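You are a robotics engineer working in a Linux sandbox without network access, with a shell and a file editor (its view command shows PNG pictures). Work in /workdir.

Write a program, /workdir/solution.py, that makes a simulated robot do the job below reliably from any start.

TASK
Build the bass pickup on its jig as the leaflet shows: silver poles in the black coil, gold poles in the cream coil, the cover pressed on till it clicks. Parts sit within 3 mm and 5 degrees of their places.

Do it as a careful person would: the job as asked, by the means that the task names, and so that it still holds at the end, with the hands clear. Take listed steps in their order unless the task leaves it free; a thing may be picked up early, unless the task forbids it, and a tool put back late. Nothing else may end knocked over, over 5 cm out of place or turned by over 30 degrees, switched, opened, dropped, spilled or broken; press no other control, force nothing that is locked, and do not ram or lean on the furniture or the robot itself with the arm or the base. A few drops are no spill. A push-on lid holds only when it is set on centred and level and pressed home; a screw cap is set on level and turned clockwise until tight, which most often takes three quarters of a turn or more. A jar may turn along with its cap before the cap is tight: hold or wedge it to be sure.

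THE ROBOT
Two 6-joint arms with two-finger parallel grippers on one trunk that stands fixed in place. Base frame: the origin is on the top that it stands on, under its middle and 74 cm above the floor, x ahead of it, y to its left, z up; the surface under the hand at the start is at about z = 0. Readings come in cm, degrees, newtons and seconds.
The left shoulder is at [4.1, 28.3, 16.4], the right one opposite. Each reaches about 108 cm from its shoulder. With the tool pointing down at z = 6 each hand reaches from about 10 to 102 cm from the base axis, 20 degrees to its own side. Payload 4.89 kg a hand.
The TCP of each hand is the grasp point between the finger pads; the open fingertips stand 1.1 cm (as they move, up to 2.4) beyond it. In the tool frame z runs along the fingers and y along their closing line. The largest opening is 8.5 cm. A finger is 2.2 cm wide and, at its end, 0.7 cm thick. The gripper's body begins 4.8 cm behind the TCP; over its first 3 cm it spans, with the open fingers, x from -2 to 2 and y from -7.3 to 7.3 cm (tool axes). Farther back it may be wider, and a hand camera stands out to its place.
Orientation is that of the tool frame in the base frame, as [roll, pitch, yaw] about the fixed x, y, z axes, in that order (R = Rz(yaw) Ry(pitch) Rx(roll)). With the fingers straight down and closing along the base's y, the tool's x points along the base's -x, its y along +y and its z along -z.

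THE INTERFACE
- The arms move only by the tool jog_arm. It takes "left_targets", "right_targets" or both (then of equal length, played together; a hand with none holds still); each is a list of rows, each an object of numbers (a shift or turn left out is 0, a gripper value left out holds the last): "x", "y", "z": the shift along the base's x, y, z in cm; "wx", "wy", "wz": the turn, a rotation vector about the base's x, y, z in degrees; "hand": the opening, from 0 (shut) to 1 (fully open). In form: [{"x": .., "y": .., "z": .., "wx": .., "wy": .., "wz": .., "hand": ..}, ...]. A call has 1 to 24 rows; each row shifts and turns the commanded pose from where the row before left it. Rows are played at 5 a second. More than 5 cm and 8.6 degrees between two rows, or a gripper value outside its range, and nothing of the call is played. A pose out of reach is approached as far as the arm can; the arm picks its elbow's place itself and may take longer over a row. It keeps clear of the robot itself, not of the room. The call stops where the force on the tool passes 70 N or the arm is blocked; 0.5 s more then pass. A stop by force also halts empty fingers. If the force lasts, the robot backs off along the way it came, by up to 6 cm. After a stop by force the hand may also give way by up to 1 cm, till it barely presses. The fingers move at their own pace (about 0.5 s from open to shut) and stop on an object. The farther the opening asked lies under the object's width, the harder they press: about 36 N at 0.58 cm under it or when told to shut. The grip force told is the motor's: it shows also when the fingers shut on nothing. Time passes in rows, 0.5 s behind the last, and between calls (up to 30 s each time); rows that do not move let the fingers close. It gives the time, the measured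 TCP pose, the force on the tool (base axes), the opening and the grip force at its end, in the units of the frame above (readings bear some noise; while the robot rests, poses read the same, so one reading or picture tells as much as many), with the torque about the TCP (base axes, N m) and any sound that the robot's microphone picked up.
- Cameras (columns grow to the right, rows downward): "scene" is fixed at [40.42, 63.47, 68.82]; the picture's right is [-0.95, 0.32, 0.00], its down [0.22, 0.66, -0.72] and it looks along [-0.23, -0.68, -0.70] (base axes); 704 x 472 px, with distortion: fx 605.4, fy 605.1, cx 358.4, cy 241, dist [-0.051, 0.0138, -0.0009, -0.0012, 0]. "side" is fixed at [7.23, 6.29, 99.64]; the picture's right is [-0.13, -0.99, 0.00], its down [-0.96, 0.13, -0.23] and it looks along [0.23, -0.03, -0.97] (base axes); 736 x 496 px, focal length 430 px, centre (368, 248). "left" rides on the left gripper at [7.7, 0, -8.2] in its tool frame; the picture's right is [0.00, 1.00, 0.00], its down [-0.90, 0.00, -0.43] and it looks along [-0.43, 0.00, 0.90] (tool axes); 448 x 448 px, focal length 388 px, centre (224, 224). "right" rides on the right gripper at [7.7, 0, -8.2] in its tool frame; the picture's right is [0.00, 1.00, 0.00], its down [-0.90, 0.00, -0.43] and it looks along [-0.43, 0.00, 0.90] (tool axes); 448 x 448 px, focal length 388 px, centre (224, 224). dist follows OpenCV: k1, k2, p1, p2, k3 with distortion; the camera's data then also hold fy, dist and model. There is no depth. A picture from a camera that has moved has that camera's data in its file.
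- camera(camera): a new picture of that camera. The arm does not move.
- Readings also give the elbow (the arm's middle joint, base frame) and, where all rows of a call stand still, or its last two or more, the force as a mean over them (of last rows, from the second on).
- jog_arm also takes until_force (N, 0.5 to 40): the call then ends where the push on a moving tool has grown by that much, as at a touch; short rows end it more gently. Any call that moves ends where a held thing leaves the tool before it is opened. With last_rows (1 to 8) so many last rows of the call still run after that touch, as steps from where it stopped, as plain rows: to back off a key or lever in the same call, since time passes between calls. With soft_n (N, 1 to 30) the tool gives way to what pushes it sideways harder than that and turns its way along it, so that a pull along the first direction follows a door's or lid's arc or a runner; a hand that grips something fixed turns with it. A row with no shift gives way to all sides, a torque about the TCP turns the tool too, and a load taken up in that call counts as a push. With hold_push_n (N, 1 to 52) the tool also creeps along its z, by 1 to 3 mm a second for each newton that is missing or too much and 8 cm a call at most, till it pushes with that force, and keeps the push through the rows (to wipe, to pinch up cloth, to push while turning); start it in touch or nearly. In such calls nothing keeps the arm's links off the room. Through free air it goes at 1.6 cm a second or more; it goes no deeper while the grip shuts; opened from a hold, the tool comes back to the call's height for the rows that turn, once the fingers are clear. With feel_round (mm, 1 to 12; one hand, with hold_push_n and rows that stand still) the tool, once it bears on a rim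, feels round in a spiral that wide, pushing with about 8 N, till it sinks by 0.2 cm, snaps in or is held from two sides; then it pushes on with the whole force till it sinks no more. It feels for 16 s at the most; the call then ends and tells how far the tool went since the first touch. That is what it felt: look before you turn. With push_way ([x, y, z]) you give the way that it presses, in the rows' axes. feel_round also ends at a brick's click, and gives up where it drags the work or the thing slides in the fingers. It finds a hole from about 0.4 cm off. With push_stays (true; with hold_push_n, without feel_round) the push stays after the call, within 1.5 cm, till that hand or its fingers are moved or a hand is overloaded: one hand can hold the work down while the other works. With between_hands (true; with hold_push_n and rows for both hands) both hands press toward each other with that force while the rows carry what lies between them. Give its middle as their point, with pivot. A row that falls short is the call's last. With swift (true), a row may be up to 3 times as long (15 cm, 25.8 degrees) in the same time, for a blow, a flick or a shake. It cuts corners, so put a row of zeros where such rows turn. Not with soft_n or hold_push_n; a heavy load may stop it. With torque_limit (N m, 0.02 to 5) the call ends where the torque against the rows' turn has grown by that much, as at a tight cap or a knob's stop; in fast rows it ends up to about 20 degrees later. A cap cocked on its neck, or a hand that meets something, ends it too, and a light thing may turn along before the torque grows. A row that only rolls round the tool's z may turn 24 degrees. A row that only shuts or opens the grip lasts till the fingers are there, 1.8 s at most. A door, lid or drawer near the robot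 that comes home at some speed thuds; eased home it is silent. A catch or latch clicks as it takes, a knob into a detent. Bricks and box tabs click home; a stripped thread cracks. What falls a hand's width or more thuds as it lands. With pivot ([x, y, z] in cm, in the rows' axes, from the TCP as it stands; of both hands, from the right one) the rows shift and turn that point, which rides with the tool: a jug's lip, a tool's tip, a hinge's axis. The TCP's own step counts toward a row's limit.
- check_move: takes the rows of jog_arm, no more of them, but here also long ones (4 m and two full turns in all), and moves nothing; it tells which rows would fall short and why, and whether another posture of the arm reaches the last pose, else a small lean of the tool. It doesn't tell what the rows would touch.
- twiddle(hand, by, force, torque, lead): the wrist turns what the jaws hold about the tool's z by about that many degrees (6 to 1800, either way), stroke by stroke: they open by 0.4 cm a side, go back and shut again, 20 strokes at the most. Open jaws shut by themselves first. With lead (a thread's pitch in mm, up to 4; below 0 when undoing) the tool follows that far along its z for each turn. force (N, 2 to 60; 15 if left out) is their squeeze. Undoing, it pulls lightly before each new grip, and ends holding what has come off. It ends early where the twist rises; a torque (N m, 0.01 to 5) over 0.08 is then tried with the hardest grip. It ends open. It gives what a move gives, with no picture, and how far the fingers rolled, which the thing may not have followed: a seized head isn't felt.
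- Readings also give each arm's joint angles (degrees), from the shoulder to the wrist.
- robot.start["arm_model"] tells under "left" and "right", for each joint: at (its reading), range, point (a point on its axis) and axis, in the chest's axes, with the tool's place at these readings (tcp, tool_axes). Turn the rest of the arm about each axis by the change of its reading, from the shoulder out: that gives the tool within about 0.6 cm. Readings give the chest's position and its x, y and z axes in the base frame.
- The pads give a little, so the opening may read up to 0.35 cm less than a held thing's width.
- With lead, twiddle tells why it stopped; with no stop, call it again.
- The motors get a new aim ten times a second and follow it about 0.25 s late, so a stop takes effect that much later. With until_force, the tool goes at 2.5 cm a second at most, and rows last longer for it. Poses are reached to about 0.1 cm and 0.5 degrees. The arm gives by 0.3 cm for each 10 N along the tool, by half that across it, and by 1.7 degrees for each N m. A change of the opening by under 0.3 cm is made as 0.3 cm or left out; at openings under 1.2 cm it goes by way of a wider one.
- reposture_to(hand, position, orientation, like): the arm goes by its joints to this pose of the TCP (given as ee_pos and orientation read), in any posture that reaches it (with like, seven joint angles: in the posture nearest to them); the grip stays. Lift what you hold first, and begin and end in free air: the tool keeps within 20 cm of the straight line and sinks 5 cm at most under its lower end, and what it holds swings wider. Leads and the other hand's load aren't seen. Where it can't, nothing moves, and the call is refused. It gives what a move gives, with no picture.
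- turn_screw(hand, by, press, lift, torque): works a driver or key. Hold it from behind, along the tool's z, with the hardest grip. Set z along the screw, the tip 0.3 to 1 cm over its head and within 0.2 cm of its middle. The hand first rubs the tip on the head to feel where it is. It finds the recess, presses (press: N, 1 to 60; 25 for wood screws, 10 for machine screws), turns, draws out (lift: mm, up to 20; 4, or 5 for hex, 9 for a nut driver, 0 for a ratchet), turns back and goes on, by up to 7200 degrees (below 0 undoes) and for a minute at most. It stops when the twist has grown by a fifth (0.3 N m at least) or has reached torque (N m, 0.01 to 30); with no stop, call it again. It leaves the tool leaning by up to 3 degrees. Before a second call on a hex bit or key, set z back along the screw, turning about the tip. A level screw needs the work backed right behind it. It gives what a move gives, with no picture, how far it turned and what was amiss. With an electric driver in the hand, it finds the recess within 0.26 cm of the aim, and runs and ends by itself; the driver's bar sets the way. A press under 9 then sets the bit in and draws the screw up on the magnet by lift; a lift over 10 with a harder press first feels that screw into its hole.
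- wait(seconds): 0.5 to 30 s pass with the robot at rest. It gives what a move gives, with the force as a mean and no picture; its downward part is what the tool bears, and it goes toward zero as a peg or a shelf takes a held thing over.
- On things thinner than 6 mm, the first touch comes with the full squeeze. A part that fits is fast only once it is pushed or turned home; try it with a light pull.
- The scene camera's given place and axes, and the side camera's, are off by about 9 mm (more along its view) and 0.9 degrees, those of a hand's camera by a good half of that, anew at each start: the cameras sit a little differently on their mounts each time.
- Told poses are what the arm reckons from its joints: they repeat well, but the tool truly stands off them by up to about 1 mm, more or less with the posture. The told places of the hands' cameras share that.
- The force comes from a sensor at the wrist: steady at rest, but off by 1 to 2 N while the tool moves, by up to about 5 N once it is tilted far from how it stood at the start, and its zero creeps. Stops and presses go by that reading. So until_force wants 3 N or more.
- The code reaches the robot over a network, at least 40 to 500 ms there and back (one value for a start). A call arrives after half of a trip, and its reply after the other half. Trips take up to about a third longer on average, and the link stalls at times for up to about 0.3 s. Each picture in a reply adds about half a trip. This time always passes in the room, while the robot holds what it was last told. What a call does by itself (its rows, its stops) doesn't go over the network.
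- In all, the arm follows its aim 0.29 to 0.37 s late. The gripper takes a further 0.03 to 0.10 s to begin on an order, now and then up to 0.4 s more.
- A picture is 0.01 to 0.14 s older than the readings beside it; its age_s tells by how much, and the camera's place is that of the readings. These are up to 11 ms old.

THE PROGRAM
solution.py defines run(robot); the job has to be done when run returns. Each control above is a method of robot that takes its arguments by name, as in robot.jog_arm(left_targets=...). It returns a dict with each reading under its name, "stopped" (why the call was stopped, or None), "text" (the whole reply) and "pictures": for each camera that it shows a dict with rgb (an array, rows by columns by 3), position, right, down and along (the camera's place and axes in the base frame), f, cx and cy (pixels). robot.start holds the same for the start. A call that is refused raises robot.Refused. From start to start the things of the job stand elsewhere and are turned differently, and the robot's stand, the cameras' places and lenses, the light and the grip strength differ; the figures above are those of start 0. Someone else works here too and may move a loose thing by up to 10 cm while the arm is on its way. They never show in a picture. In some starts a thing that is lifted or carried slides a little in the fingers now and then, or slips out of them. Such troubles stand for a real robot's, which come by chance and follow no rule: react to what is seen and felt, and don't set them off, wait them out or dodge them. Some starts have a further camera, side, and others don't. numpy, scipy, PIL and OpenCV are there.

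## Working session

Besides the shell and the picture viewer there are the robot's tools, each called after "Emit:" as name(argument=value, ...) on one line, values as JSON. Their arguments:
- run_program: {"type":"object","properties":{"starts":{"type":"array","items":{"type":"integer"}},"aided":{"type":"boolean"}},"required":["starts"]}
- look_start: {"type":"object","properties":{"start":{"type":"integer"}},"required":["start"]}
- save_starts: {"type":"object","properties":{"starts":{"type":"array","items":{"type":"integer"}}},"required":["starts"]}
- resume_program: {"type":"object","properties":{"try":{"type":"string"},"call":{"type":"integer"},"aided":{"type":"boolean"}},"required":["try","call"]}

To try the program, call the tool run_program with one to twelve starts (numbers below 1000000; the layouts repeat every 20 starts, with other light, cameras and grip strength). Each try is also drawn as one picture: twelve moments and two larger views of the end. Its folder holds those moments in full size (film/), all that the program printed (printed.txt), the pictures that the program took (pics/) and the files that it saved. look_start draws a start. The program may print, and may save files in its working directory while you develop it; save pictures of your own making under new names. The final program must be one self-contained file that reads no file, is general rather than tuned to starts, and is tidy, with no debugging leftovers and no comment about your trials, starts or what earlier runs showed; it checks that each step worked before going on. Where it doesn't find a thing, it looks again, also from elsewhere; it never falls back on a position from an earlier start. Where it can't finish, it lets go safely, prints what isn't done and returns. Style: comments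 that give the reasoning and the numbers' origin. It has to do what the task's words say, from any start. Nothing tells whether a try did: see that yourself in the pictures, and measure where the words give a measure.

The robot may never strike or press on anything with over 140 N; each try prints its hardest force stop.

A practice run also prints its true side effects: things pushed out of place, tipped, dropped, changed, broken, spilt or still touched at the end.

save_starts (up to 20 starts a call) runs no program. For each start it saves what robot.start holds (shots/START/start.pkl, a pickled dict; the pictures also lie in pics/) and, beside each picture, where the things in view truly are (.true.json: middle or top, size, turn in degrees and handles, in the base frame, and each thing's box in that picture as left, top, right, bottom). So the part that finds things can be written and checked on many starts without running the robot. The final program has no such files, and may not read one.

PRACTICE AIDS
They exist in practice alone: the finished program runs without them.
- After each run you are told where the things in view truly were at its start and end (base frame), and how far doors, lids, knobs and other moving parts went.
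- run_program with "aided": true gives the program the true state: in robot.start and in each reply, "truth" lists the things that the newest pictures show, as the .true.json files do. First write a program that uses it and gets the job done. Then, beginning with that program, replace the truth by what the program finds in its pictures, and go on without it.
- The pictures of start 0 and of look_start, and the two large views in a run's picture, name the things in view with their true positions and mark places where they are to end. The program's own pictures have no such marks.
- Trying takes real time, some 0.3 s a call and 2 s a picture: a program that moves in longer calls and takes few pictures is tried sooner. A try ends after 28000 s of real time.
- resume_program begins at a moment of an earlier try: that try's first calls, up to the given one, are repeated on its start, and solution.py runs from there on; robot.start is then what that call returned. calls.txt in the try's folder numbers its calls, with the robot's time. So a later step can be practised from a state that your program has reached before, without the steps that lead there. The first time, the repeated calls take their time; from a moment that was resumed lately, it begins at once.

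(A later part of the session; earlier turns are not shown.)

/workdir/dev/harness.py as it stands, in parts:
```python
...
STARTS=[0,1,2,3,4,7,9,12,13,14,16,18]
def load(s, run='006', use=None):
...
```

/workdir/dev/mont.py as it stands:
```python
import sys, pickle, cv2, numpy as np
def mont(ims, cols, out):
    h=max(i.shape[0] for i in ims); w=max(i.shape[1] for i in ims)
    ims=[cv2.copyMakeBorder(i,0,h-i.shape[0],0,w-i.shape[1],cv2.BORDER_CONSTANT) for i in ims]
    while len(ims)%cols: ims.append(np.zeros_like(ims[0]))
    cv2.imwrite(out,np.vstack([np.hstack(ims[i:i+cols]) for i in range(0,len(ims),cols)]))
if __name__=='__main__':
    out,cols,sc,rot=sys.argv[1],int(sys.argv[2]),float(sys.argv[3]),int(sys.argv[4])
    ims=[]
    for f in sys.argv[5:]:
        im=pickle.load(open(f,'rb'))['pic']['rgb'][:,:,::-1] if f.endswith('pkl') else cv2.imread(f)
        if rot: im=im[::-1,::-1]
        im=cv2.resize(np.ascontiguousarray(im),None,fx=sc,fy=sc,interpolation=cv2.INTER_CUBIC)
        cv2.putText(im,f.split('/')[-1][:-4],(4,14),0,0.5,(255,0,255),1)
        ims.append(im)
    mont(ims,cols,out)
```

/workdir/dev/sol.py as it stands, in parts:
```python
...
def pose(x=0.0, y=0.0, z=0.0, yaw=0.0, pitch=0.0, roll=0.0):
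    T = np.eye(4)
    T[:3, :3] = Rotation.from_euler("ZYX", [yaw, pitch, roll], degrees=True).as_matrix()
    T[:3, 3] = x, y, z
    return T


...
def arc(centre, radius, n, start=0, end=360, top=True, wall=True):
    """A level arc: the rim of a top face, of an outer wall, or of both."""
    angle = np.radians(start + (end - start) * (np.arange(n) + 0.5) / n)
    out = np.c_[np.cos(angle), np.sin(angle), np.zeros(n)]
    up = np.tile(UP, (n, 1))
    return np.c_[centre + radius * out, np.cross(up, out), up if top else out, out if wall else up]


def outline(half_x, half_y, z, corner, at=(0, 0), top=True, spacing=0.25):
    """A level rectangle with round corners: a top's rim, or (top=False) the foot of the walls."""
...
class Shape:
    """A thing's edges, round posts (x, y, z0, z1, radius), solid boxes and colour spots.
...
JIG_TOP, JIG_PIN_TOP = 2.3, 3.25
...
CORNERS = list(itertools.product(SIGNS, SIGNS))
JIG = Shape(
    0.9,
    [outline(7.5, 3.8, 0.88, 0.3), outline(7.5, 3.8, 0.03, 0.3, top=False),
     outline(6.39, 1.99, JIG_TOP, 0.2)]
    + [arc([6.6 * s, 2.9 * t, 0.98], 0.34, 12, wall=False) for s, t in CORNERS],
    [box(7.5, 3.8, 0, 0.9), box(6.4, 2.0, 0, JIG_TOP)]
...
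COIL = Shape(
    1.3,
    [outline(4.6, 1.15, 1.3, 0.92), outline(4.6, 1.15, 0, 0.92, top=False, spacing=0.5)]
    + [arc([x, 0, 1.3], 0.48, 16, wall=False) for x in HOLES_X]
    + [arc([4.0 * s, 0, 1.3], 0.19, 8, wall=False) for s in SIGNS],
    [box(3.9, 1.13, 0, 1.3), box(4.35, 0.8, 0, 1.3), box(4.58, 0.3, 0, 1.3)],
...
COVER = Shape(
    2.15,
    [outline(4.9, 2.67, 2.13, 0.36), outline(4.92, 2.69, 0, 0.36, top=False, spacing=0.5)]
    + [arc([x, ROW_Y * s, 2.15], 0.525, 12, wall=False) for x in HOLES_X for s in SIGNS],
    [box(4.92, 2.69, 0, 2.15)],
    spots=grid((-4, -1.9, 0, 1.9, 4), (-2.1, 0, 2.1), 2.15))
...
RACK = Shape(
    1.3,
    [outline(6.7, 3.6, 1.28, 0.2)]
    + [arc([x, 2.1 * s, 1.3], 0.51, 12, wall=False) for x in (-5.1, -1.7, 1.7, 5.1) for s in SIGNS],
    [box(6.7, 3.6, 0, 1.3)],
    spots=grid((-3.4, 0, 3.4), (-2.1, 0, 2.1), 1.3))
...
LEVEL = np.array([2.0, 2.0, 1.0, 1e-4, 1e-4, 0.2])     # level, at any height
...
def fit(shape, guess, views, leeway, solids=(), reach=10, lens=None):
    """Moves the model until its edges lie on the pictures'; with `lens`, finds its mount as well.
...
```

View /workdir/view/a.png

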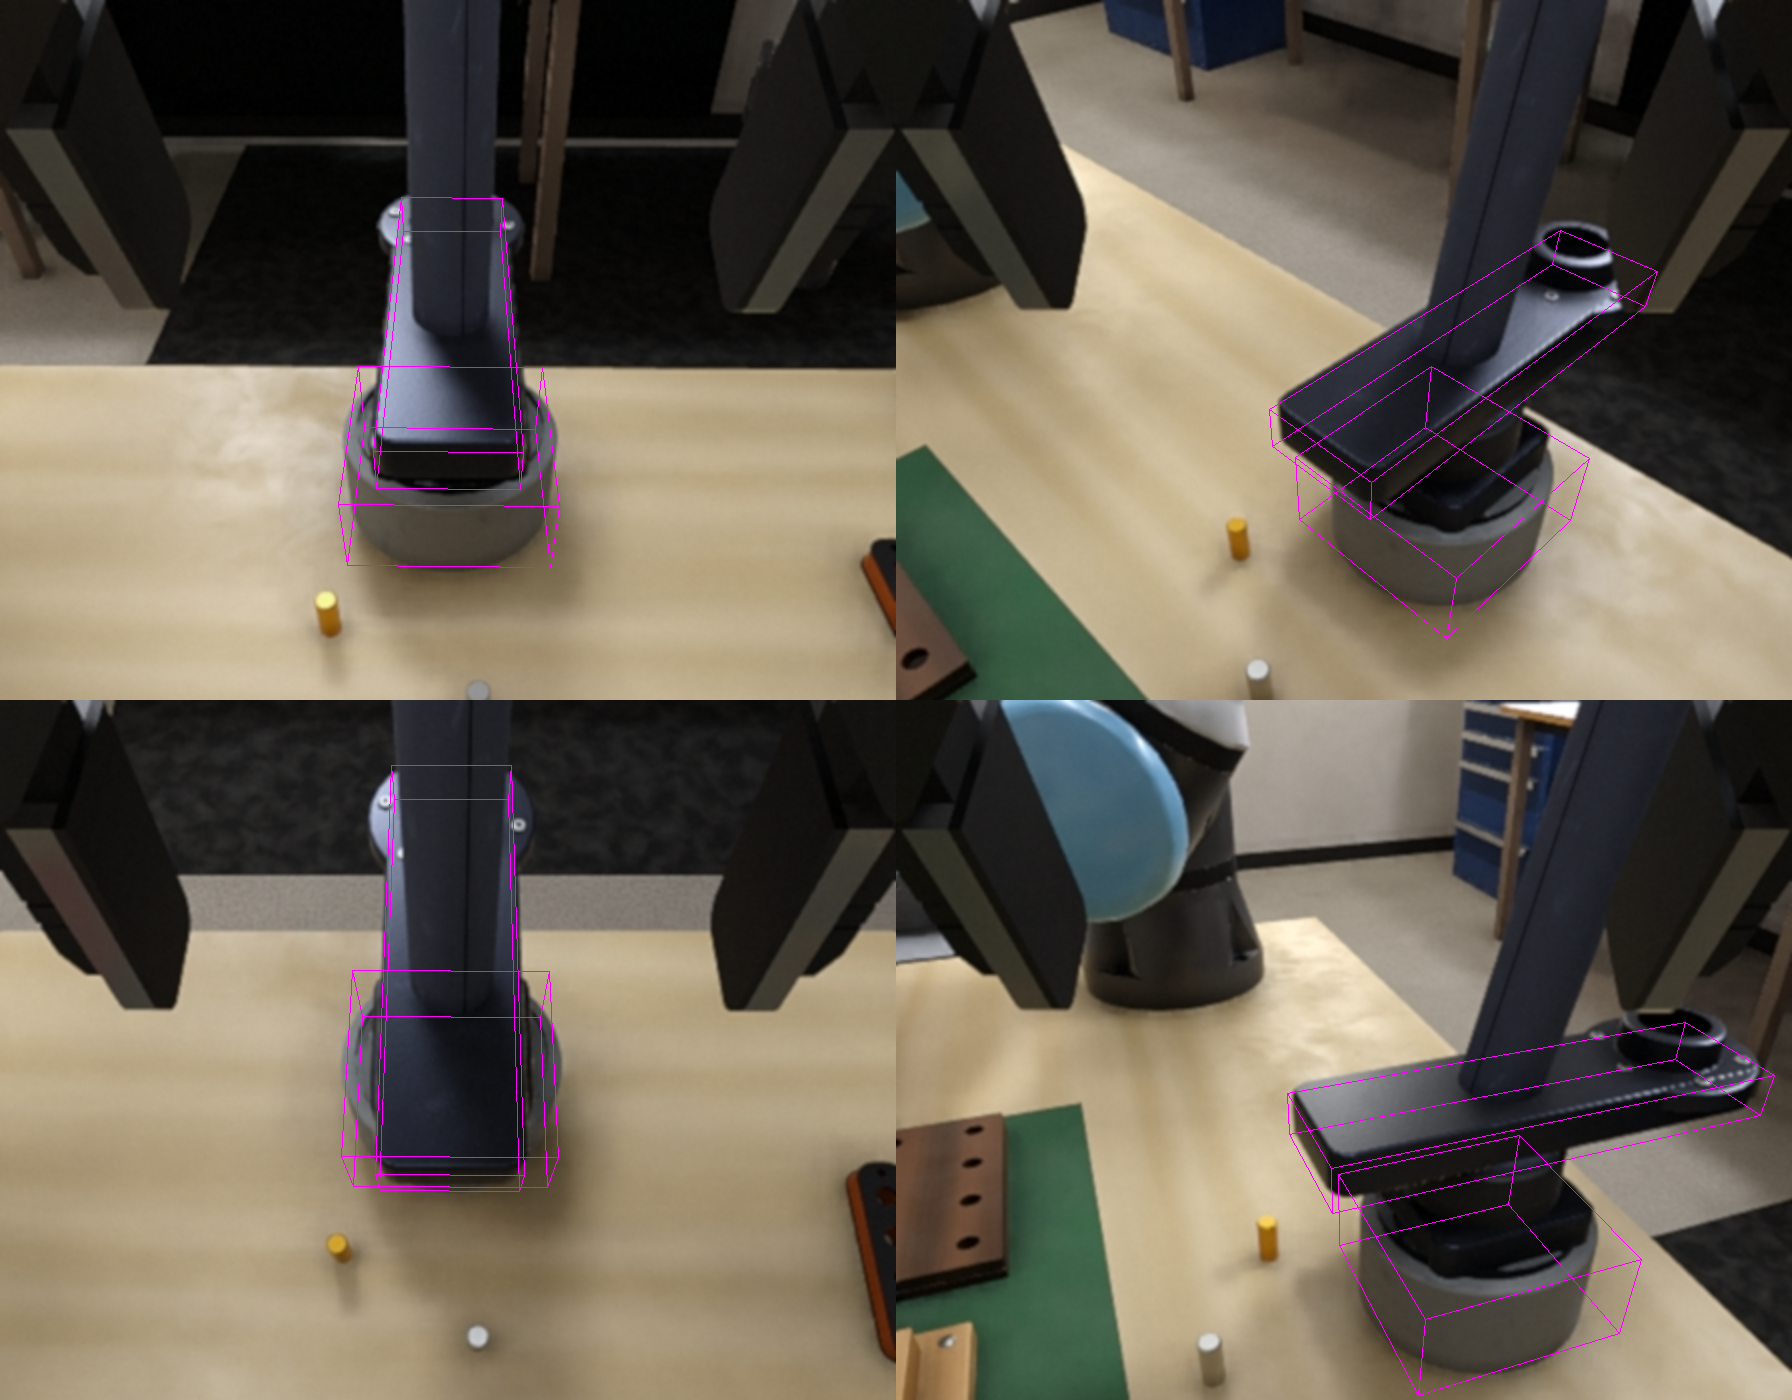

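```bash
cd /workdir/dev; cat > t2.py <<'E'
from harness import *
res=[];off={}
parts={'base':outline(7.5,3.8,0.88,0.3),'foot':outline(7.5,3.8,0.03,0.3,top=False),'block':outline(6.39,1.99,JIG_TOP,0.2),'screws':np.vstack([arc([6.6*s,2.9*t,0.98],0.34,12,wall=False) for s,t in CORNERS])}
for s in STARTS:
    L,lens,jigs,truth=load(s)
    for side in lens:
        V=[l['view'] for l in L if l['side']==side]
        jig,q=fit(JIG,jigs[side][0],V,np.array([2,2,2,.003,.003,.2]),reach=4,lens=lens[side])
        row=[jig[2,3]]
        C=[l['view'] for l in L if l['side']==side and l['tag']=='calib']
        for n,e in parts.items():
            T,q=fit(Shape(0,[e],JIG.boxes),jig,C,np.array([.01,.01,1,1e-4,1e-4,1e-4]),reach=3)
            row.append(T[2,3]-jig[2,3])
        # parts on the bench
        for t in truth:
            sh={'bass cover':COVER,'cream coil':COIL,'pole rack':RACK}.get(t['name'])
            if sh:
                T,q=fit(sh,pose(*t['centre'][:2],0,t['yaw']),V,LEVEL,reach=6)
                if q>.8: off.setdefault(t['name'],[]).append(T[2,3]-jig[2,3])
        res.append(row)
res=np.array(res); print(np.median(res,0),res.std(0)); print({k:(np.median(v).round(3),np.std(v).round(3),len(v)) for k,v in off.items()})
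E
python3 t2.py
```

```text
[-0.01 -0.   -0.01 -0.01  0.03] [0.05 0.01 0.01 0.01 0.01]
{'cream coil': (np.float64(-0.037), np.float64(0.05), 20), 'bass cover': (np.float64(-0.01), np.float64(0.088), 20), 'pole rack': (np.float64(-0.036), np.float64(0.04), 24)}
```

```bash
cd /workdir; ls; wc -l src/*; cat dev/build.sh; cat src/a_head.py src/b_shapes.py
```

```text
__pycache__
dev
pics
runs
shots
solution.py
src
start0
view
   67 src/a_head.py
  194 src/b_shapes.py
  166 src/c_vision.py
  179 src/d_search.py
  117 src/e_hand.py
  132 src/f_bench.py
  207 src/g_job.py
 1062 total
#!/bin/bash
cd /workdir; cat src/*.py "$@" > solution.py; cat src/*.py > dev/sol.py; python3 -m py_compile solution.py
"""Builds the bass pickup on its jig: plate, magnet, two coils, eight poles, cover.

Everything is found with the two hand cameras. Each part has a small edge model that is fitted to
the pictures: on the bench before it is gripped, in the fingers just over its seat, and once more
after it is let go. Lengths are in cm, angles in degrees, poses are 4 x 4 matrices.
"""
import itertools

import cv2
import numpy as np
from scipy import fft, ndimage, stats
from scipy.spatial.transform import Rotation

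UP = np.array([0.0, 0.0, 1.0])
SIGNS = (1, -1)


# ---------------------------------------------------------------- poses

def pose(x=0.0, y=0.0, z=0.0, yaw=0.0, pitch=0.0, roll=0.0):
    T = np.eye(4)
    T[:3, :3] = Rotation.from_euler("ZYX", [yaw, pitch, roll], degrees=True).as_matrix()
    T[:3, 3] = x, y, z
    return T


def nudge(step):
    """The pose made of a shift and a rotation vector (radians)."""
    T = np.eye(4)
    T[:3, :3] = Rotation.from_rotvec(step[3:]).as_matrix()
    T[:3, 3] = step[:3]
    return T


def step_of(T):
    return np.r_[T[:3, 3], Rotation.from_matrix(T[:3, :3]).as_rotvec()]


def inv(T):
    return np.linalg.inv(T)


def carry(T, points):
    return np.asarray(points) @ T[:3, :3].T + T[:3, 3]


def raised(T, dz):
    return pose(z=dz) @ T


def yaw_of(T):
    return np.degrees(np.arctan2(T[1, 0], T[0, 0]))


def tilt_of(T):
    return np.degrees(np.arccos(np.clip(T[2, 2], -1, 1)))


def wrap(angle, period=360.0):
    return (angle + period / 2) % period - period / 2


def apart(A, B):
    """Distance of two poses in the plane of the bench."""
    return np.linalg.norm(A[:2, 3] - B[:2, 3])


# ---------------------------------------------------------------- the things' shapes
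# An edge is sampled as rows of 12 numbers: a point, the edge's direction there, and the normals
# of the two faces that meet in it. It can be seen where one of these faces looks at the camera.

def line(a, b, face1, face2, spacing=0.25):
    a, b = np.array(a, float), np.array(b, float)
    length = np.linalg.norm(b - a)
    n = max(1, round(length / spacing))
    points = a + (np.arange(n)[:, None] + 0.5) / n * (b - a)
    return np.c_[points, np.tile(np.r_[(b - a) / length, face1, face2], (n, 1))]


def arc(centre, radius, n, start=0, end=360, top=True, wall=True):
    """A level arc: the rim of a top face, of an outer wall, or of both."""
    angle = np.radians(start + (end - start) * (np.arange(n) + 0.5) / n)
    out = np.c_[np.cos(angle), np.sin(angle), np.zeros(n)]
    up = np.tile(UP, (n, 1))
    return np.c_[centre + radius * out, np.cross(up, out), up if top else out, out if wall else up]


def outline(half_x, half_y, z, corner, at=(0, 0), top=True, spacing=0.25):
    """A level rectangle with round corners: a top's rim, or (top=False) the foot of the walls."""
    x, y = at
    edges = []
    for s in SIGNS:
        a, b = half_x - corner, half_y - corner
        edges.append(line([x - a, y + s * half_y, z], [x + a, y + s * half_y, z],
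                          UP if top else [0, s, 0], [0, s, 0], spacing))
        edges.append(line([x + s * half_x, y - b, z], [x + s * half_x, y + b, z],
                          UP if top else [s, 0, 0], [s, 0, 0], spacing))
    if corner > 0.5:
        for k, (sx, sy) in enumerate([(1, 1), (-1, 1), (-1, -1), (1, -1)]):
            edges.append(arc([x + sx * a, y + sy * b, z], corner, 6, 90 * k, 90 * k + 90, top))
    return np.vstack(edges)


def box(half_x, half_y, z0, z1, at=(0, 0)):
    return np.array([[at[0] - half_x, at[1] - half_y, z0], [at[0] + half_x, at[1] + half_y, z1]])


def grid(xs, ys, z):
    return np.array([[x, y, z] for x in xs for y in ys], float)


class Shape:
    """A thing's edges, round posts (x, y, z0, z1, radius), solid boxes and colour spots.

    Its origin is the middle of its underside and x is its long way. `top` is the height of the
    face whose rim is searched for.
    """

    def __init__(self, top, edges, boxes, posts=(), spots=None):
        self.top, self.edges, self.boxes = top, np.vstack(edges), boxes
        self.posts, self.spots = posts, spots

    def edges_from(self, eye):
        """The fixed edges and the posts' outlines, which depend on where the eye is."""
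        edges = [self.edges]
        for x, y, z0, z1, radius in self.posts:
            toward = np.array([eye[0] - x, eye[1] - y, 0.0])
            distance = np.linalg.norm(toward) + 1e-9
            toward /= distance
            k = min(radius / distance, 1.0)
            for s in SIGNS:
                p = [x, y, 0] + radius * (k * toward + s * np.sqrt(1 - k * k) * np.cross(UP, toward))
                edges.append(line(p + z0 * UP, p + z1 * UP, toward, toward, 0.15))
        return np.vstack(edges)


# All sizes below were measured by fitting these models to close views from all round (+-0.02 cm).
HOLES_X = (-2.85, -0.95, 0.95, 2.85)  # pole holes along a coil
ROW_Y = 1.2                           # the coils' axes beside the plate's
JIG_TOP, JIG_PIN_TOP = 2.3, 3.25
PLATE_TOP, RAIL_TOP, PLATE_PIN_TOP = 0.15, 0.75, 1.45
CORNERS = list(itertools.product(SIGNS, SIGNS))

JIG = Shape(
    0.9,
    [outline(7.5, 3.8, 0.88, 0.3), outline(7.5, 3.8, 0.03, 0.3, top=False),
     outline(6.39, 1.99, JIG_TOP, 0.2)]
    + [arc([6.6 * s, 2.9 * t, 0.98], 0.34, 12, wall=False) for s, t in CORNERS],
    [box(7.5, 3.8, 0, 0.9), box(6.4, 2.0, 0, JIG_TOP)]
    + [box(0.2, 0.2, JIG_TOP, JIG_PIN_TOP, (5.7 * s, 0)) for s in SIGNS],
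    posts=[(5.7 * s, 0, JIG_TOP + 0.1, JIG_PIN_TOP - 0.2, 0.21) for s in SIGNS],
    spots=grid((-4, -2, 0, 2, 4), (-1, 1), JIG_TOP))

PLATE = Shape(
    PLATE_TOP,
    [line([-4.75, 2.75 * s, PLATE_TOP], [4.75, 2.75 * s, PLATE_TOP], UP, UP) for s in SIGNS]
    + [line([5.05 * s, 0.95 * t, PLATE_TOP], [5.05 * s, 2.45 * t, PLATE_TOP], UP, UP, 0.2) for s, t in CORNERS]
    + [line([5.2 * s, 0.78 * t, PLATE_TOP], [6.05 * s, 0.64 * t, PLATE_TOP], UP, UP, 0.2) for s, t in CORNERS]
    + [line([6.3 * s, -0.35, PLATE_TOP], [6.3 * s, 0.35, PLATE_TOP], UP, UP, 0.15) for s in SIGNS]
    + [arc([5.7 * s, 0, PLATE_TOP], 0.23, 12, wall=False) for s in SIGNS]
    + [outline(3.6, 0.17, RAIL_TOP - 0.01, 0.05, (0, 2.08 * s), spacing=0.35) for s in SIGNS],
    [box(5.05, 2.75, 0, PLATE_TOP), box(6.3, 0.75, 0, PLATE_TOP)]
    + [box(3.6, 0.17, 0, RAIL_TOP, (0, 2.08 * s)) for s in SIGNS]
    + [box(0.16, 0.16, 0, PLATE_PIN_TOP, (4.0 * s, ROW_Y * t)) for s, t in CORNERS],
    posts=[(4.0 * s, ROW_Y * t, 0.3, PLATE_PIN_TOP - 0.2, 0.17) for s, t in CORNERS],
    spots=grid((-4.6, -2.7, -1, 0, 1, 2.7, 4.6), (-0.3, 0.3), PLATE_TOP))

MAGNET = Shape(
    0.6,
    [outline(3.18, 0.58, 0.58, 0.1, spacing=0.15), outline(3.18, 0.58, 0.02, 0.1, top=False)],
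    [box(3.2, 0.6, 0, 0.6)],
    spots=grid(np.linspace(-2.7, 2.7, 9), (-0.25, 0.25), 0.6))

COIL = Shape(
    1.3,
    [outline(4.6, 1.15, 1.3, 0.92), outline(4.6, 1.15, 0, 0.92, top=False, spacing=0.5)]
    + [arc([x, 0, 1.3], 0.48, 16, wall=False) for x in HOLES_X]
    + [arc([4.0 * s, 0, 1.3], 0.19, 8, wall=False) for s in SIGNS],
    [box(3.9, 1.13, 0, 1.3), box(4.35, 0.8, 0, 1.3), box(4.58, 0.3, 0, 1.3)],
    spots=grid((-3.6, -1.9, 0, 1.9, 3.6), (-0.65, 0.65), 1.3))

POLE = Shape(
    2.2,
    [arc([0, 0, 2.17], 0.45, 24, wall=False), arc([0, 0, 0.04], 0.465, 20, top=False)],
    [box(0.42, 0.42, 0, 2.2)],
    posts=[(0, 0, 0.15, 2.05, 0.47)],
    spots=grid((-0.18, 0, 0.18), (-0.18, 0, 0.18), 2.2))

COVER = Shape(
    2.15,
    [outline(4.9, 2.67, 2.13, 0.36), outline(4.92, 2.69, 0, 0.36, top=False, spacing=0.5)]
    + [arc([x, ROW_Y * s, 2.15], 0.525, 12, wall=False) for x in HOLES_X for s in SIGNS],
    [box(4.92, 2.69, 0, 2.15)],
    spots=grid((-4, -1.9, 0, 1.9, 4), (-2.1, 0, 2.1), 2.15))

# Things that only have to be kept clear of: the poles' empty rack and the plate's wooden rest.
RACK = Shape(
    1.3,
    [outline(6.7, 3.6, 1.28, 0.2)]
    + [arc([x, 2.1 * s, 1.3], 0.51, 12, wall=False) for x in (-5.1, -1.7, 1.7, 5.1) for s in SIGNS],
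    [box(6.7, 3.6, 0, 1.3)],
    spots=grid((-3.4, 0, 3.4), (-2.1, 0, 2.1), 1.3))

PLATE_REST = Shape(
    1.35,
    [outline(0.3, 1.8, 1.35, 0.05, (3.0 * s, 0), spacing=0.2) for s in SIGNS],
    [box(0.3, 1.8, 0, 1.4, (3.0 * s, 0)) for s in SIGNS] + [box(3.0, 0.8, 0, 0.3)],
    spots=grid((-3, 3), (-1.2, -0.6, 0, 0.6, 1.2), 1.35))

# The camera mast at the robot's origin: its foot, the bracket over that, and the column.
MAST = Shape(0, [np.zeros((0, 12))],
             [box(4.8, 3.0, 0, 9), box(3.0, 4.8, 0, 9), box(4.1, 4.1, 0, 9),
              box(9.0, 2.8, 8.2, 10.8, (-1.3, 0)), box(9.0, 2.5, 10, 60, (-7, 0))])


def tip_reach(gap):
    """How far the fingertips stand beyond the TCP: they swing on 5.7 cm links.

    Fitted to touches on the bench; gives the stated 1.1 cm when open and 2.4 cm when shut.
    """
    return np.sqrt(5.71 ** 2 - (gap / 2 - 0.55) ** 2) - 3.25


def finger_boxes(gap):
    """Pads, finger backs and links in the tool frame, as the hand camera shows them."""
    g, tip = gap / 2, tip_reach(gap)
    sections = [(1.15, 0.0, 0.8, 0.0, 4.0), (1.15, 0.0, 1.5, 1.0, 4.0), (2.0, -0.3, 3.3, 3.3, 9.0)]
    return [box(half_x, (outer - inner) / 2, tip - back, tip - front, (0, s * (g + (outer + inner) / 2)))
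            for half_x, inner, outer, front, back in sections for s in SIGNS]


def corners_of(solid):
    return np.array(list(itertools.product(*solid.T)))


def hidden(points, eye, solids):
    """Which points a box hides from the eye. `solids` lists (pose, boxes)."""
    result = np.zeros(len(points), bool)
    for T, boxes in solids:
        back = inv(T)
        start = carry(back, points)
        ray = carry(back, eye) - start + 1e-9
        for low, high in boxes:
            # Shrunk a little, so that a box doesn't hide its own edges.
            t0, t1 = (low + 0.06 - start) / ray, (high - 0.06 - start) / ray
            enter, leave = np.minimum(t0, t1).max(1), np.maximum(t0, t1).min(1)
            result |= (enter < leave) & (leave > 0) & (enter < 1)
    return result


def distance_to(points, solids):
    """The least distance from any of the points to any box; below 0 inside one."""
    least = np.inf
    for T, boxes in solids:
        local = carry(inv(T), points)
        for low, high in boxes:
            out = np.maximum(low - local, local - high)
            least = min(least, (np.linalg.norm(np.maximum(out, 0), axis=1) + np.minimum(out.max(1), 0)).min())
    return least
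```

```bash
cd /workdir; cat src/c_vision.py src/d_search.py
```

```text
# ---------------------------------------------------------------- pictures and model fitting

class Lens:
    """What is learnt about one hand camera: how it truly sits on its mount, and its colour cast."""

    def __init__(self):
        self.mount = np.eye(4)
        self.balance = np.ones(3)


class View:
    """One hand camera picture, with the tool's pose and the fingers' opening at that moment."""

    def __init__(self, picture, lens, tool, gap):
        axes = np.c_[picture["right"], picture["down"], picture["along"]]
        self.told = np.eye(4)
        self.told[:3, :3] = Rotation.from_matrix(axes).as_matrix()
        self.told[:3, 3] = picture["position"]
        self.lens, self.tool, self.gap = lens, tool, gap
        self.focal = picture["f"]
        self.centre = np.array([picture["cx"], picture["cy"]]) - 0.5  # pixel middles are whole numbers
        self.image = cv2.GaussianBlur(np.asarray(picture["rgb"], np.float32), (0, 0), 0.7)
        self.size = np.array(self.image.shape[1::-1])
        # Most of a picture is plain, so its median step over 1 px is the grain; an edge must top it.
        grain = np.median(np.linalg.norm(np.diff(self.image, axis=1), axis=2))
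        self.faint = max(2.5, 2.0 * grain)

    @property
    def camera(self):
        return self.told @ self.lens.mount

    @property
    def fingers(self):
        return self.tool, finger_boxes(self.gap)

    def project(self, points):
        local = carry(inv(self.camera), points)
        return local[..., :2] / np.maximum(local[..., 2:], 1.0) * self.focal + self.centre

    def inside(self, pixels, margin=3):
        return ((pixels > margin) & (pixels < self.size - 1 - margin)).all(-1)

    def sample(self, pixels, image=None):
        pixels = pixels.astype(np.float32)
        return cv2.remap(self.image if image is None else image, pixels[..., 0], pixels[..., 1],
                         cv2.INTER_CUBIC, borderMode=cv2.BORDER_REPLICATE)

    def shows(self, points, solids=()):
        return self.inside(self.project(points)) & ~hidden(points, self.camera[:3, 3], [self.fingers, *solids])

    def clear_of_fingers(self):
        mask = np.ones(self.image.shape[:2], np.float32)
        for solid in finger_boxes(self.gap):
            pixels = self.project(carry(self.tool, corners_of(solid)))
            cv2.fillConvexPoly(mask, cv2.convexHull(pixels.round().astype(np.int32)), 0)
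        return cv2.erode(mask, np.ones((9, 9)))


def find_edges(view, shape, T, solids, reach):
    """Looks for the picture's edge within `reach` pixels across each visible edge of the model.

    Returns the model points, their normals in the picture, how far off the edge lies along the
    normal, and whether there was one.
    """
    camera = view.camera
    eye = carry(inv(T), camera[:3, 3])
    edges = shape.edges_from(eye)
    sight = eye - edges[:, :3]
    sight /= np.linalg.norm(sight, axis=1, keepdims=True)
    facing = np.maximum((sight * edges[:, 6:9]).sum(1), (sight * edges[:, 9:]).sum(1)) > 0.15
    edges = edges[facing]
    edges = edges[view.shows(carry(T, edges[:, :3]), [(T, shape.boxes), *solids])]
    if not len(edges):
        return edges[:, :3], np.zeros((0, 2)), np.zeros(0), np.zeros(0, bool)
    pixels = view.project(carry(T, edges[:, :3]))
    along = view.project(carry(T, edges[:, :3] + 0.01 * edges[:, 3:6])) - pixels
    along /= np.linalg.norm(along, axis=1, keepdims=True) + 1e-12
    normal = along[:, ::-1] * [-1, 1]

    offsets = np.arange(-reach - 1, reach + 1.25, 0.5)
    across = pixels[:, None] + offsets[:, None] * normal[:, None]
    profile = sum(view.sample(across + k * along[:, None]) for k in (-1, 0, 1)) / 3
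    strength = np.linalg.norm(profile[:, 2:] - profile[:, :-2], axis=2)
    before, middle, after = strength[:, :-2], strength[:, 1:-1], strength[:, 2:]
    offsets = offsets[2:-2]
    # Capped, so that a strong foreign edge doesn't outvote a clear one in the right place.
    worth = np.where((middle >= before) & (middle > after) & (middle > view.faint),
                     np.minimum(middle / (4 * view.faint), 1), 0)
    rows = np.arange(len(edges))

    expected, spread = np.zeros(len(edges)), 0.6 * reach
    if reach > 3:
        # Far from home, all points first vote for one common shift in the picture.
        votes = ndimage.gaussian_filter1d(worth, 1.5 + reach / 8, axis=1)
        steps = np.arange(-reach, reach + 0.5, 1.0)
        shifts = grid(steps, steps, 0)[:, :2]
        shifts = shifts[np.linalg.norm(shifts, axis=1) <= reach]
        columns = np.round((shifts @ normal.T + reach) * 2).astype(int)
        expected, spread = normal @ shifts[votes[rows, columns].sum(1).argmax()], 1.5 + reach / 4
    worth = worth * np.exp(-0.5 * ((offsets - expected[:, None]) / spread) ** 2)
    best = worth.argmax(1)
    a, b, c = before[rows, best], middle[rows, best], after[rows, best]
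    off = offsets[best] + 0.25 * (a - c) / np.minimum(a - 2 * b + c, -1e-6)
    return edges[:, :3], normal, off, worth[rows, best] > 0.02


# Leeway of a fit about its first guess (cm along, then radians about the thing's x, y, z).
FLAT = np.array([2.0, 2.0, 0.002, 1e-4, 1e-4, 0.2])    # lying flat at a known height
LEVEL = np.array([2.0, 2.0, 1.0, 1e-4, 1e-4, 0.2])     # level, at any height
FREE = np.array([2.0, 2.0, 2.0, 0.5, 0.5, 0.3])
MOUNT_LEEWAY = np.array([1.0, 1.0, 1.0, 0.02, 0.02, 0.02])  # twice the stated 5 mm and 0.5 degrees


def fit(shape, guess, views, leeway, solids=(), reach=10, lens=None):
    """Moves the model until its edges lie on the pictures'; with `lens`, finds its mount as well.

    Returns the pose and the share of the visible edges that are then found within a pixel.
    """
    T = guess
    stiffness = 1 / np.r_[leeway, MOUNT_LEEWAY if lens else []] ** 2
    for span in [r for r in (24, 16, 10, 6, 4) if r <= reach] + [3, 2, 2]:
        slopes, misses = [], []
        for view in views:
            points, normal, off, found = find_edges(view, shape, T, solids, span)
            points, normal = points[found], normal[found]
            relative = inv(view.camera) @ T
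            local = carry(relative, points)
            # How far the edge moves along its normal (px) for each cm that the point moves.
            slope = np.c_[normal, -(normal * local[:, :2]).sum(1) / local[:, 2]] * view.focal / local[:, 2:]
            own = slope @ relative[:3, :3]
            slopes.append(np.c_[own, np.cross(points, own), -slope, -np.cross(local, slope)])
            misses.append(off[found])
        slopes, misses = np.vstack(slopes)[:, :len(stiffness)], np.concatenate(misses)
        if len(misses) < 8:
            return guess, 0.0
        strayed = np.r_[step_of(inv(guess) @ T), step_of(lens.mount) if lens else []]
        step = np.zeros(len(stiffness))
        for scale in (2 * span, span, span / 2, span / 4, span / 4, span / 4):
            # Cauchy weights shed wrong edges. Neighbours share their error, hence the low 0.3.
            weight = 0.3 / (1 + ((misses - slopes @ step) / scale) ** 2)
            step = np.linalg.solve(slopes.T @ (slopes * weight[:, None]) + np.diag(stiffness),
                                   slopes.T @ (weight * misses) - stiffness * strayed)
        T = T @ nudge(step[:6])
        if lens:
            lens.mount = lens.mount @ nudge(step[6:])
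    return T, agreement(shape, T, views, solids)


def agreement(shape, T, views, solids=()):
    hits = []
    for view in views:
        _, _, off, found = find_edges(view, shape, T, solids, 2)
        hits.append(found & (abs(off) < 1.0))
    hits = np.concatenate(hits)
    # A few stray points at a picture's border prove nothing.
    return hits.sum() / max(len(hits), 0.3 * len(shape.edges))


def colour_at(points, views, solids=()):
    """The median colour of those of the points that the views show, with the cast taken out."""
    colours = [view.sample(view.project(points)[None])[0][view.shows(points, solids)] * view.lens.balance
               for view in views]
    colours = np.vstack(colours)
    return np.median(colours, axis=0) if len(colours) else np.full(3, np.nan)


# ---------------------------------------------------------------- searching the bench

CELL = 0.1  # cm per pixel of a map; about what a survey picture resolves


def around(T, reach):
    """The area (x from, x to, y from, y to) within this reach of a pose."""
    return T[0, 3] - reach, T[0, 3] + reach, T[1, 3] - reach, T[1, 3] + reach


def bench_map(views, height, area):
    """The views, redrawn as seen from straight above on the plane at this height.

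    Returns each cell's place, edge (a complex number: clearness, and twice the direction) and
    colour. Where views overlap, the steepest and nearest counts most.
    """
    x0, x1, y0, y1 = area
    xs, ys = np.meshgrid(np.arange(x0, x1, CELL), np.arange(y0, y1, CELL), indexing="ij")
    cells = np.dstack([xs, ys, np.full(xs.shape, height)])
    edges, colours, total = np.zeros(xs.shape, complex), np.zeros(cells.shape), np.full(xs.shape, 1e-9)
    for view in views:
        pixels = view.project(cells)
        sight = view.camera[:3, 3] - cells
        distance = np.linalg.norm(sight, axis=2)
        weight = view.inside(pixels) * (view.sample(pixels, view.clear_of_fingers()) > 0.9)
        weight = weight * (sight[..., 2] / distance) ** 6 * (30 / distance) ** 2
        image = view.sample(pixels)
        slope = cv2.Sobel(image, cv2.CV_32F, 0, 1) / 8 + 1j * cv2.Sobel(image, cv2.CV_32F, 1, 0) / 8
        doubled = (slope ** 2).sum(2)
        edges += weight * doubled / (abs(doubled) + (1.5 * view.faint) ** 2)
        colours += weight[..., None] * image * view.lens.balance
        total += weight
    return cells, edges / total, np.maximum(colours / total[..., None], 0.01)


def proposals(shape, views, area, height=0.0):
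    """Places for the shape in the area, best first: its top's rims are matched at every turn."""
    cells, edges, _ = bench_map(views, height + shape.top, area)
    rim = shape.edges[(abs(shape.edges[:, 2] - shape.top) < 0.1) & (shape.edges[:, 8] > 0.9)]
    length = np.linalg.norm(rim[:, :2], axis=1).max()
    size = [fft.next_fast_len(n + int((length + 1) / CELL)) for n in edges.shape]
    blur = 0.6 + length / 8  # covers the 2 degrees by which the nearest turn can be off
    spectrum = fft.fft2(ndimage.gaussian_filter(edges, blur).astype(np.complex64), size)
    best, best_yaw = np.full(edges.shape, -np.inf), np.zeros(edges.shape)
    for yaw in [0] if shape is POLE else range(0, 180, 4):
        along = carry(pose(yaw=yaw), rim[:, 3:6])
        at = np.round(carry(pose(yaw=yaw), rim[:, :3])[:, :2] / CELL).astype(int)
        kernel = np.zeros(size, np.complex64)
        np.add.at(kernel, tuple(at.T), -(along[:, 0] + 1j * along[:, 1]) ** 2 * blur / len(rim))
        score = fft.ifft2(spectrum * fft.fft2(kernel).conj()).real[:edges.shape[0], :edges.shape[1]]
        best_yaw[score > best] = yaw
        best = np.maximum(best, score)
    # True places score 0.35 and more, plain bench under 0.1.
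    peaks = np.argwhere((best == ndimage.maximum_filter(best, int(1.0 / CELL))) & (best > 0.15))
    return [pose(*cells[at][:2], height, best_yaw[at]) for at in sorted(map(tuple, peaks), key=lambda at: -best[at])]


def largest_patch(mask, least_area):
    labels, count = ndimage.label(ndimage.binary_opening(mask, iterations=2))
    areas = np.bincount(labels.ravel(), minlength=2)[1:] * CELL ** 2
    return labels == areas.argmax() + 1 if areas.max() > least_area else None


def brassiness(colour):
    """Above 0.3 for brass and gold; wood, cream and the bench stay under 0.2."""
    red, green, blue = np.moveaxis(np.log(colour), -1, 0)
    return green - blue - 1.5 * abs(red - green)


def saturation(colour):
    return 1 - colour.min(-1) / colour.max(-1)


class Thing:
    def __init__(self, name, shape, T):
        self.name, self.shape, self.pose = name, shape, T
        self.seen_close = False

    @property
    def solid(self):
        return self.pose, self.shape.boxes

    def covers(self, T, margin):
        """Whether the pose lies on this thing, as seen from above."""
        point = carry(inv(self.pose), T[:3, 3])[:2]
        return any(((low[:2] - margin < point) & (point < high[:2] + margin)).all()
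                   for low, high in self.shape.boxes if low[2] < 1)


def find_leaflet(views, area):
    """The leaflet's board, by the foot of its white paper. Its drawings look like the parts."""
    cells, _, colours = bench_map(views, 0.0, area)
    # Most bright cells are the bench's pale wood, and paper is bluer than that by 0.3.
    bright, warmth = colours.min(2) > 0.6, np.log(colours[..., 0] / colours[..., 2])
    paper = largest_patch(bright & (warmth < np.median(warmth[bright]) - 0.18) & (cells[..., 0] > 35), 30)
    if paper is None:
        return None
    columns = np.flatnonzero(paper.any(0))[::3]
    foot = cells[paper.argmax(0)[columns], columns]
    slope, offset = stats.siegelslopes(foot[:, 0], foot[:, 1])
    middle, half = (foot[0, 1] + foot[-1, 1]) / 2, (foot[-1, 1] - foot[0, 1]) / 2 + 5
    # The board is 27 cm high and leans back by 0.7 cm for each cm up: a flight of steps.
    steps = [box(12 - 0.35 * z, half, z, z + 3, (11.5 + 0.35 * z, 0)) for z in range(0, 27, 3)]
    return Thing("leaflet", Shape(0, [np.zeros((0, 12))], steps),
                 pose(offset + slope * middle, middle, 0, -np.degrees(np.arctan(slope))))


def find_plate(views, area, known):
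    """The plate often leans on another part, so it is found by its colour and fitted from several tilts."""
    cells, _, colours = bench_map(views, 1.0, area)
    brass = brassiness(colours) > 0.3
    for thing in known:
        if thing.name == "leaflet":
            brass &= carry(inv(thing.pose), cells)[..., 0] < -0.5
    patch = largest_patch(brass, 15)  # of its 58 square cm
    if patch is None:
        return None
    points = cells[ndimage.binary_fill_holes(patch)][:, :2]
    middle = points.mean(0)
    long_way = np.linalg.svd(points - middle, full_matrices=False)[2][0]
    yaw = np.degrees(np.arctan2(long_way[1], long_way[0]))
    views = [view for view in views if view.shows(np.array([[*middle, 1.0]])).all()]
    lies = [(0, 0, 0), (1, 0, 0), (2, 0, 0), (1, 12, 0), (1, -12, 0), (1, 0, 15), (1, 0, -15)]
    fits = [fit(PLATE, pose(*middle, z, yaw, pitch, roll), views, FREE) for z, pitch, roll in lies if views]
    T, quality = max(fits, key=lambda result: result[1], default=(None, 0))
    return Thing("plate", PLATE, T) if quality > 0.6 else None


def name_by_colour(shape, T, views, solids=()):
    """What a thing of this shape is, or None where its colour shows it to be something else.

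    Colours count in units of the jig's green.
    """
    colour = colour_at(carry(T, shape.spots), views, solids)
    red, green, blue = colour
    if shape is COVER:
        return "cover" if red > 1.7 * max(green, blue) else None
    if shape is COIL:
        return "black coil" if colour.max() < 0.7 else "cream coil" if colour.min() > 0.7 else None
    if shape is MAGNET:
        return "magnet" if saturation(colour) < 0.25 and 0.25 < green < 1.1 else None
    if shape is POLE:
        # Seen from straight above, a top glares white; so the yellowest view decides.
        tops = np.array([colour_at(carry(T, shape.spots), [view], solids) for view in views])
        tops = tops[tops[:, 0] > 0.5]
        if not len(tops):
            return None
        return "gold pole" if np.log(tops[:, 0] / tops[:, 2]).max() > 0.5 else "silver pole"
    return "rack" if shape is RACK else "plate rest"


# For each shape: the height it lies at, how many there are, and the agreement that true ones reach.
SOUGHT = [(COVER, 0, 1, 0.7), (RACK, 0, 1, 0.75), (COIL, 0, 2, 0.68), (MAGNET, 1.0, 1, 0.7),
          (PLATE_REST, 0, 1, 0.75), (POLE, 0, 10, 0.6)]


def find_things(views, area, known):
    """The loose things in the area, apart from those that are known already."""
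    found = []
    if not any(thing.name == "plate" for thing in known):
        found += filter(None, [find_plate(views, area, known)])
    for shape, height, most, enough in SOUGHT:
        count, tries = sum(thing.shape is shape for thing in known), 0
        for guess in proposals(shape, views, area, height) if count < most else []:
            # The plate may lie over one of the larger things; nothing else overlaps.
            if any(thing.covers(guess, 0.55) for thing in known + found if thing.name != "plate" or shape is POLE):
                continue
            solids = [thing.solid for thing in known + found if apart(thing.pose, guess) < 12]
            T, quality = fit(shape, guess, views, FLAT if shape is POLE else LEVEL, solids, reach=4)
            name = quality > enough and -0.5 < T[2, 3] < height + 0.5 and name_by_colour(shape, T, views, solids)
            if name:
                found.append(Thing(name, shape, T))
                count += 1
            tries += 1
            if count == most or tries > most + 12:
                break
    return found
```

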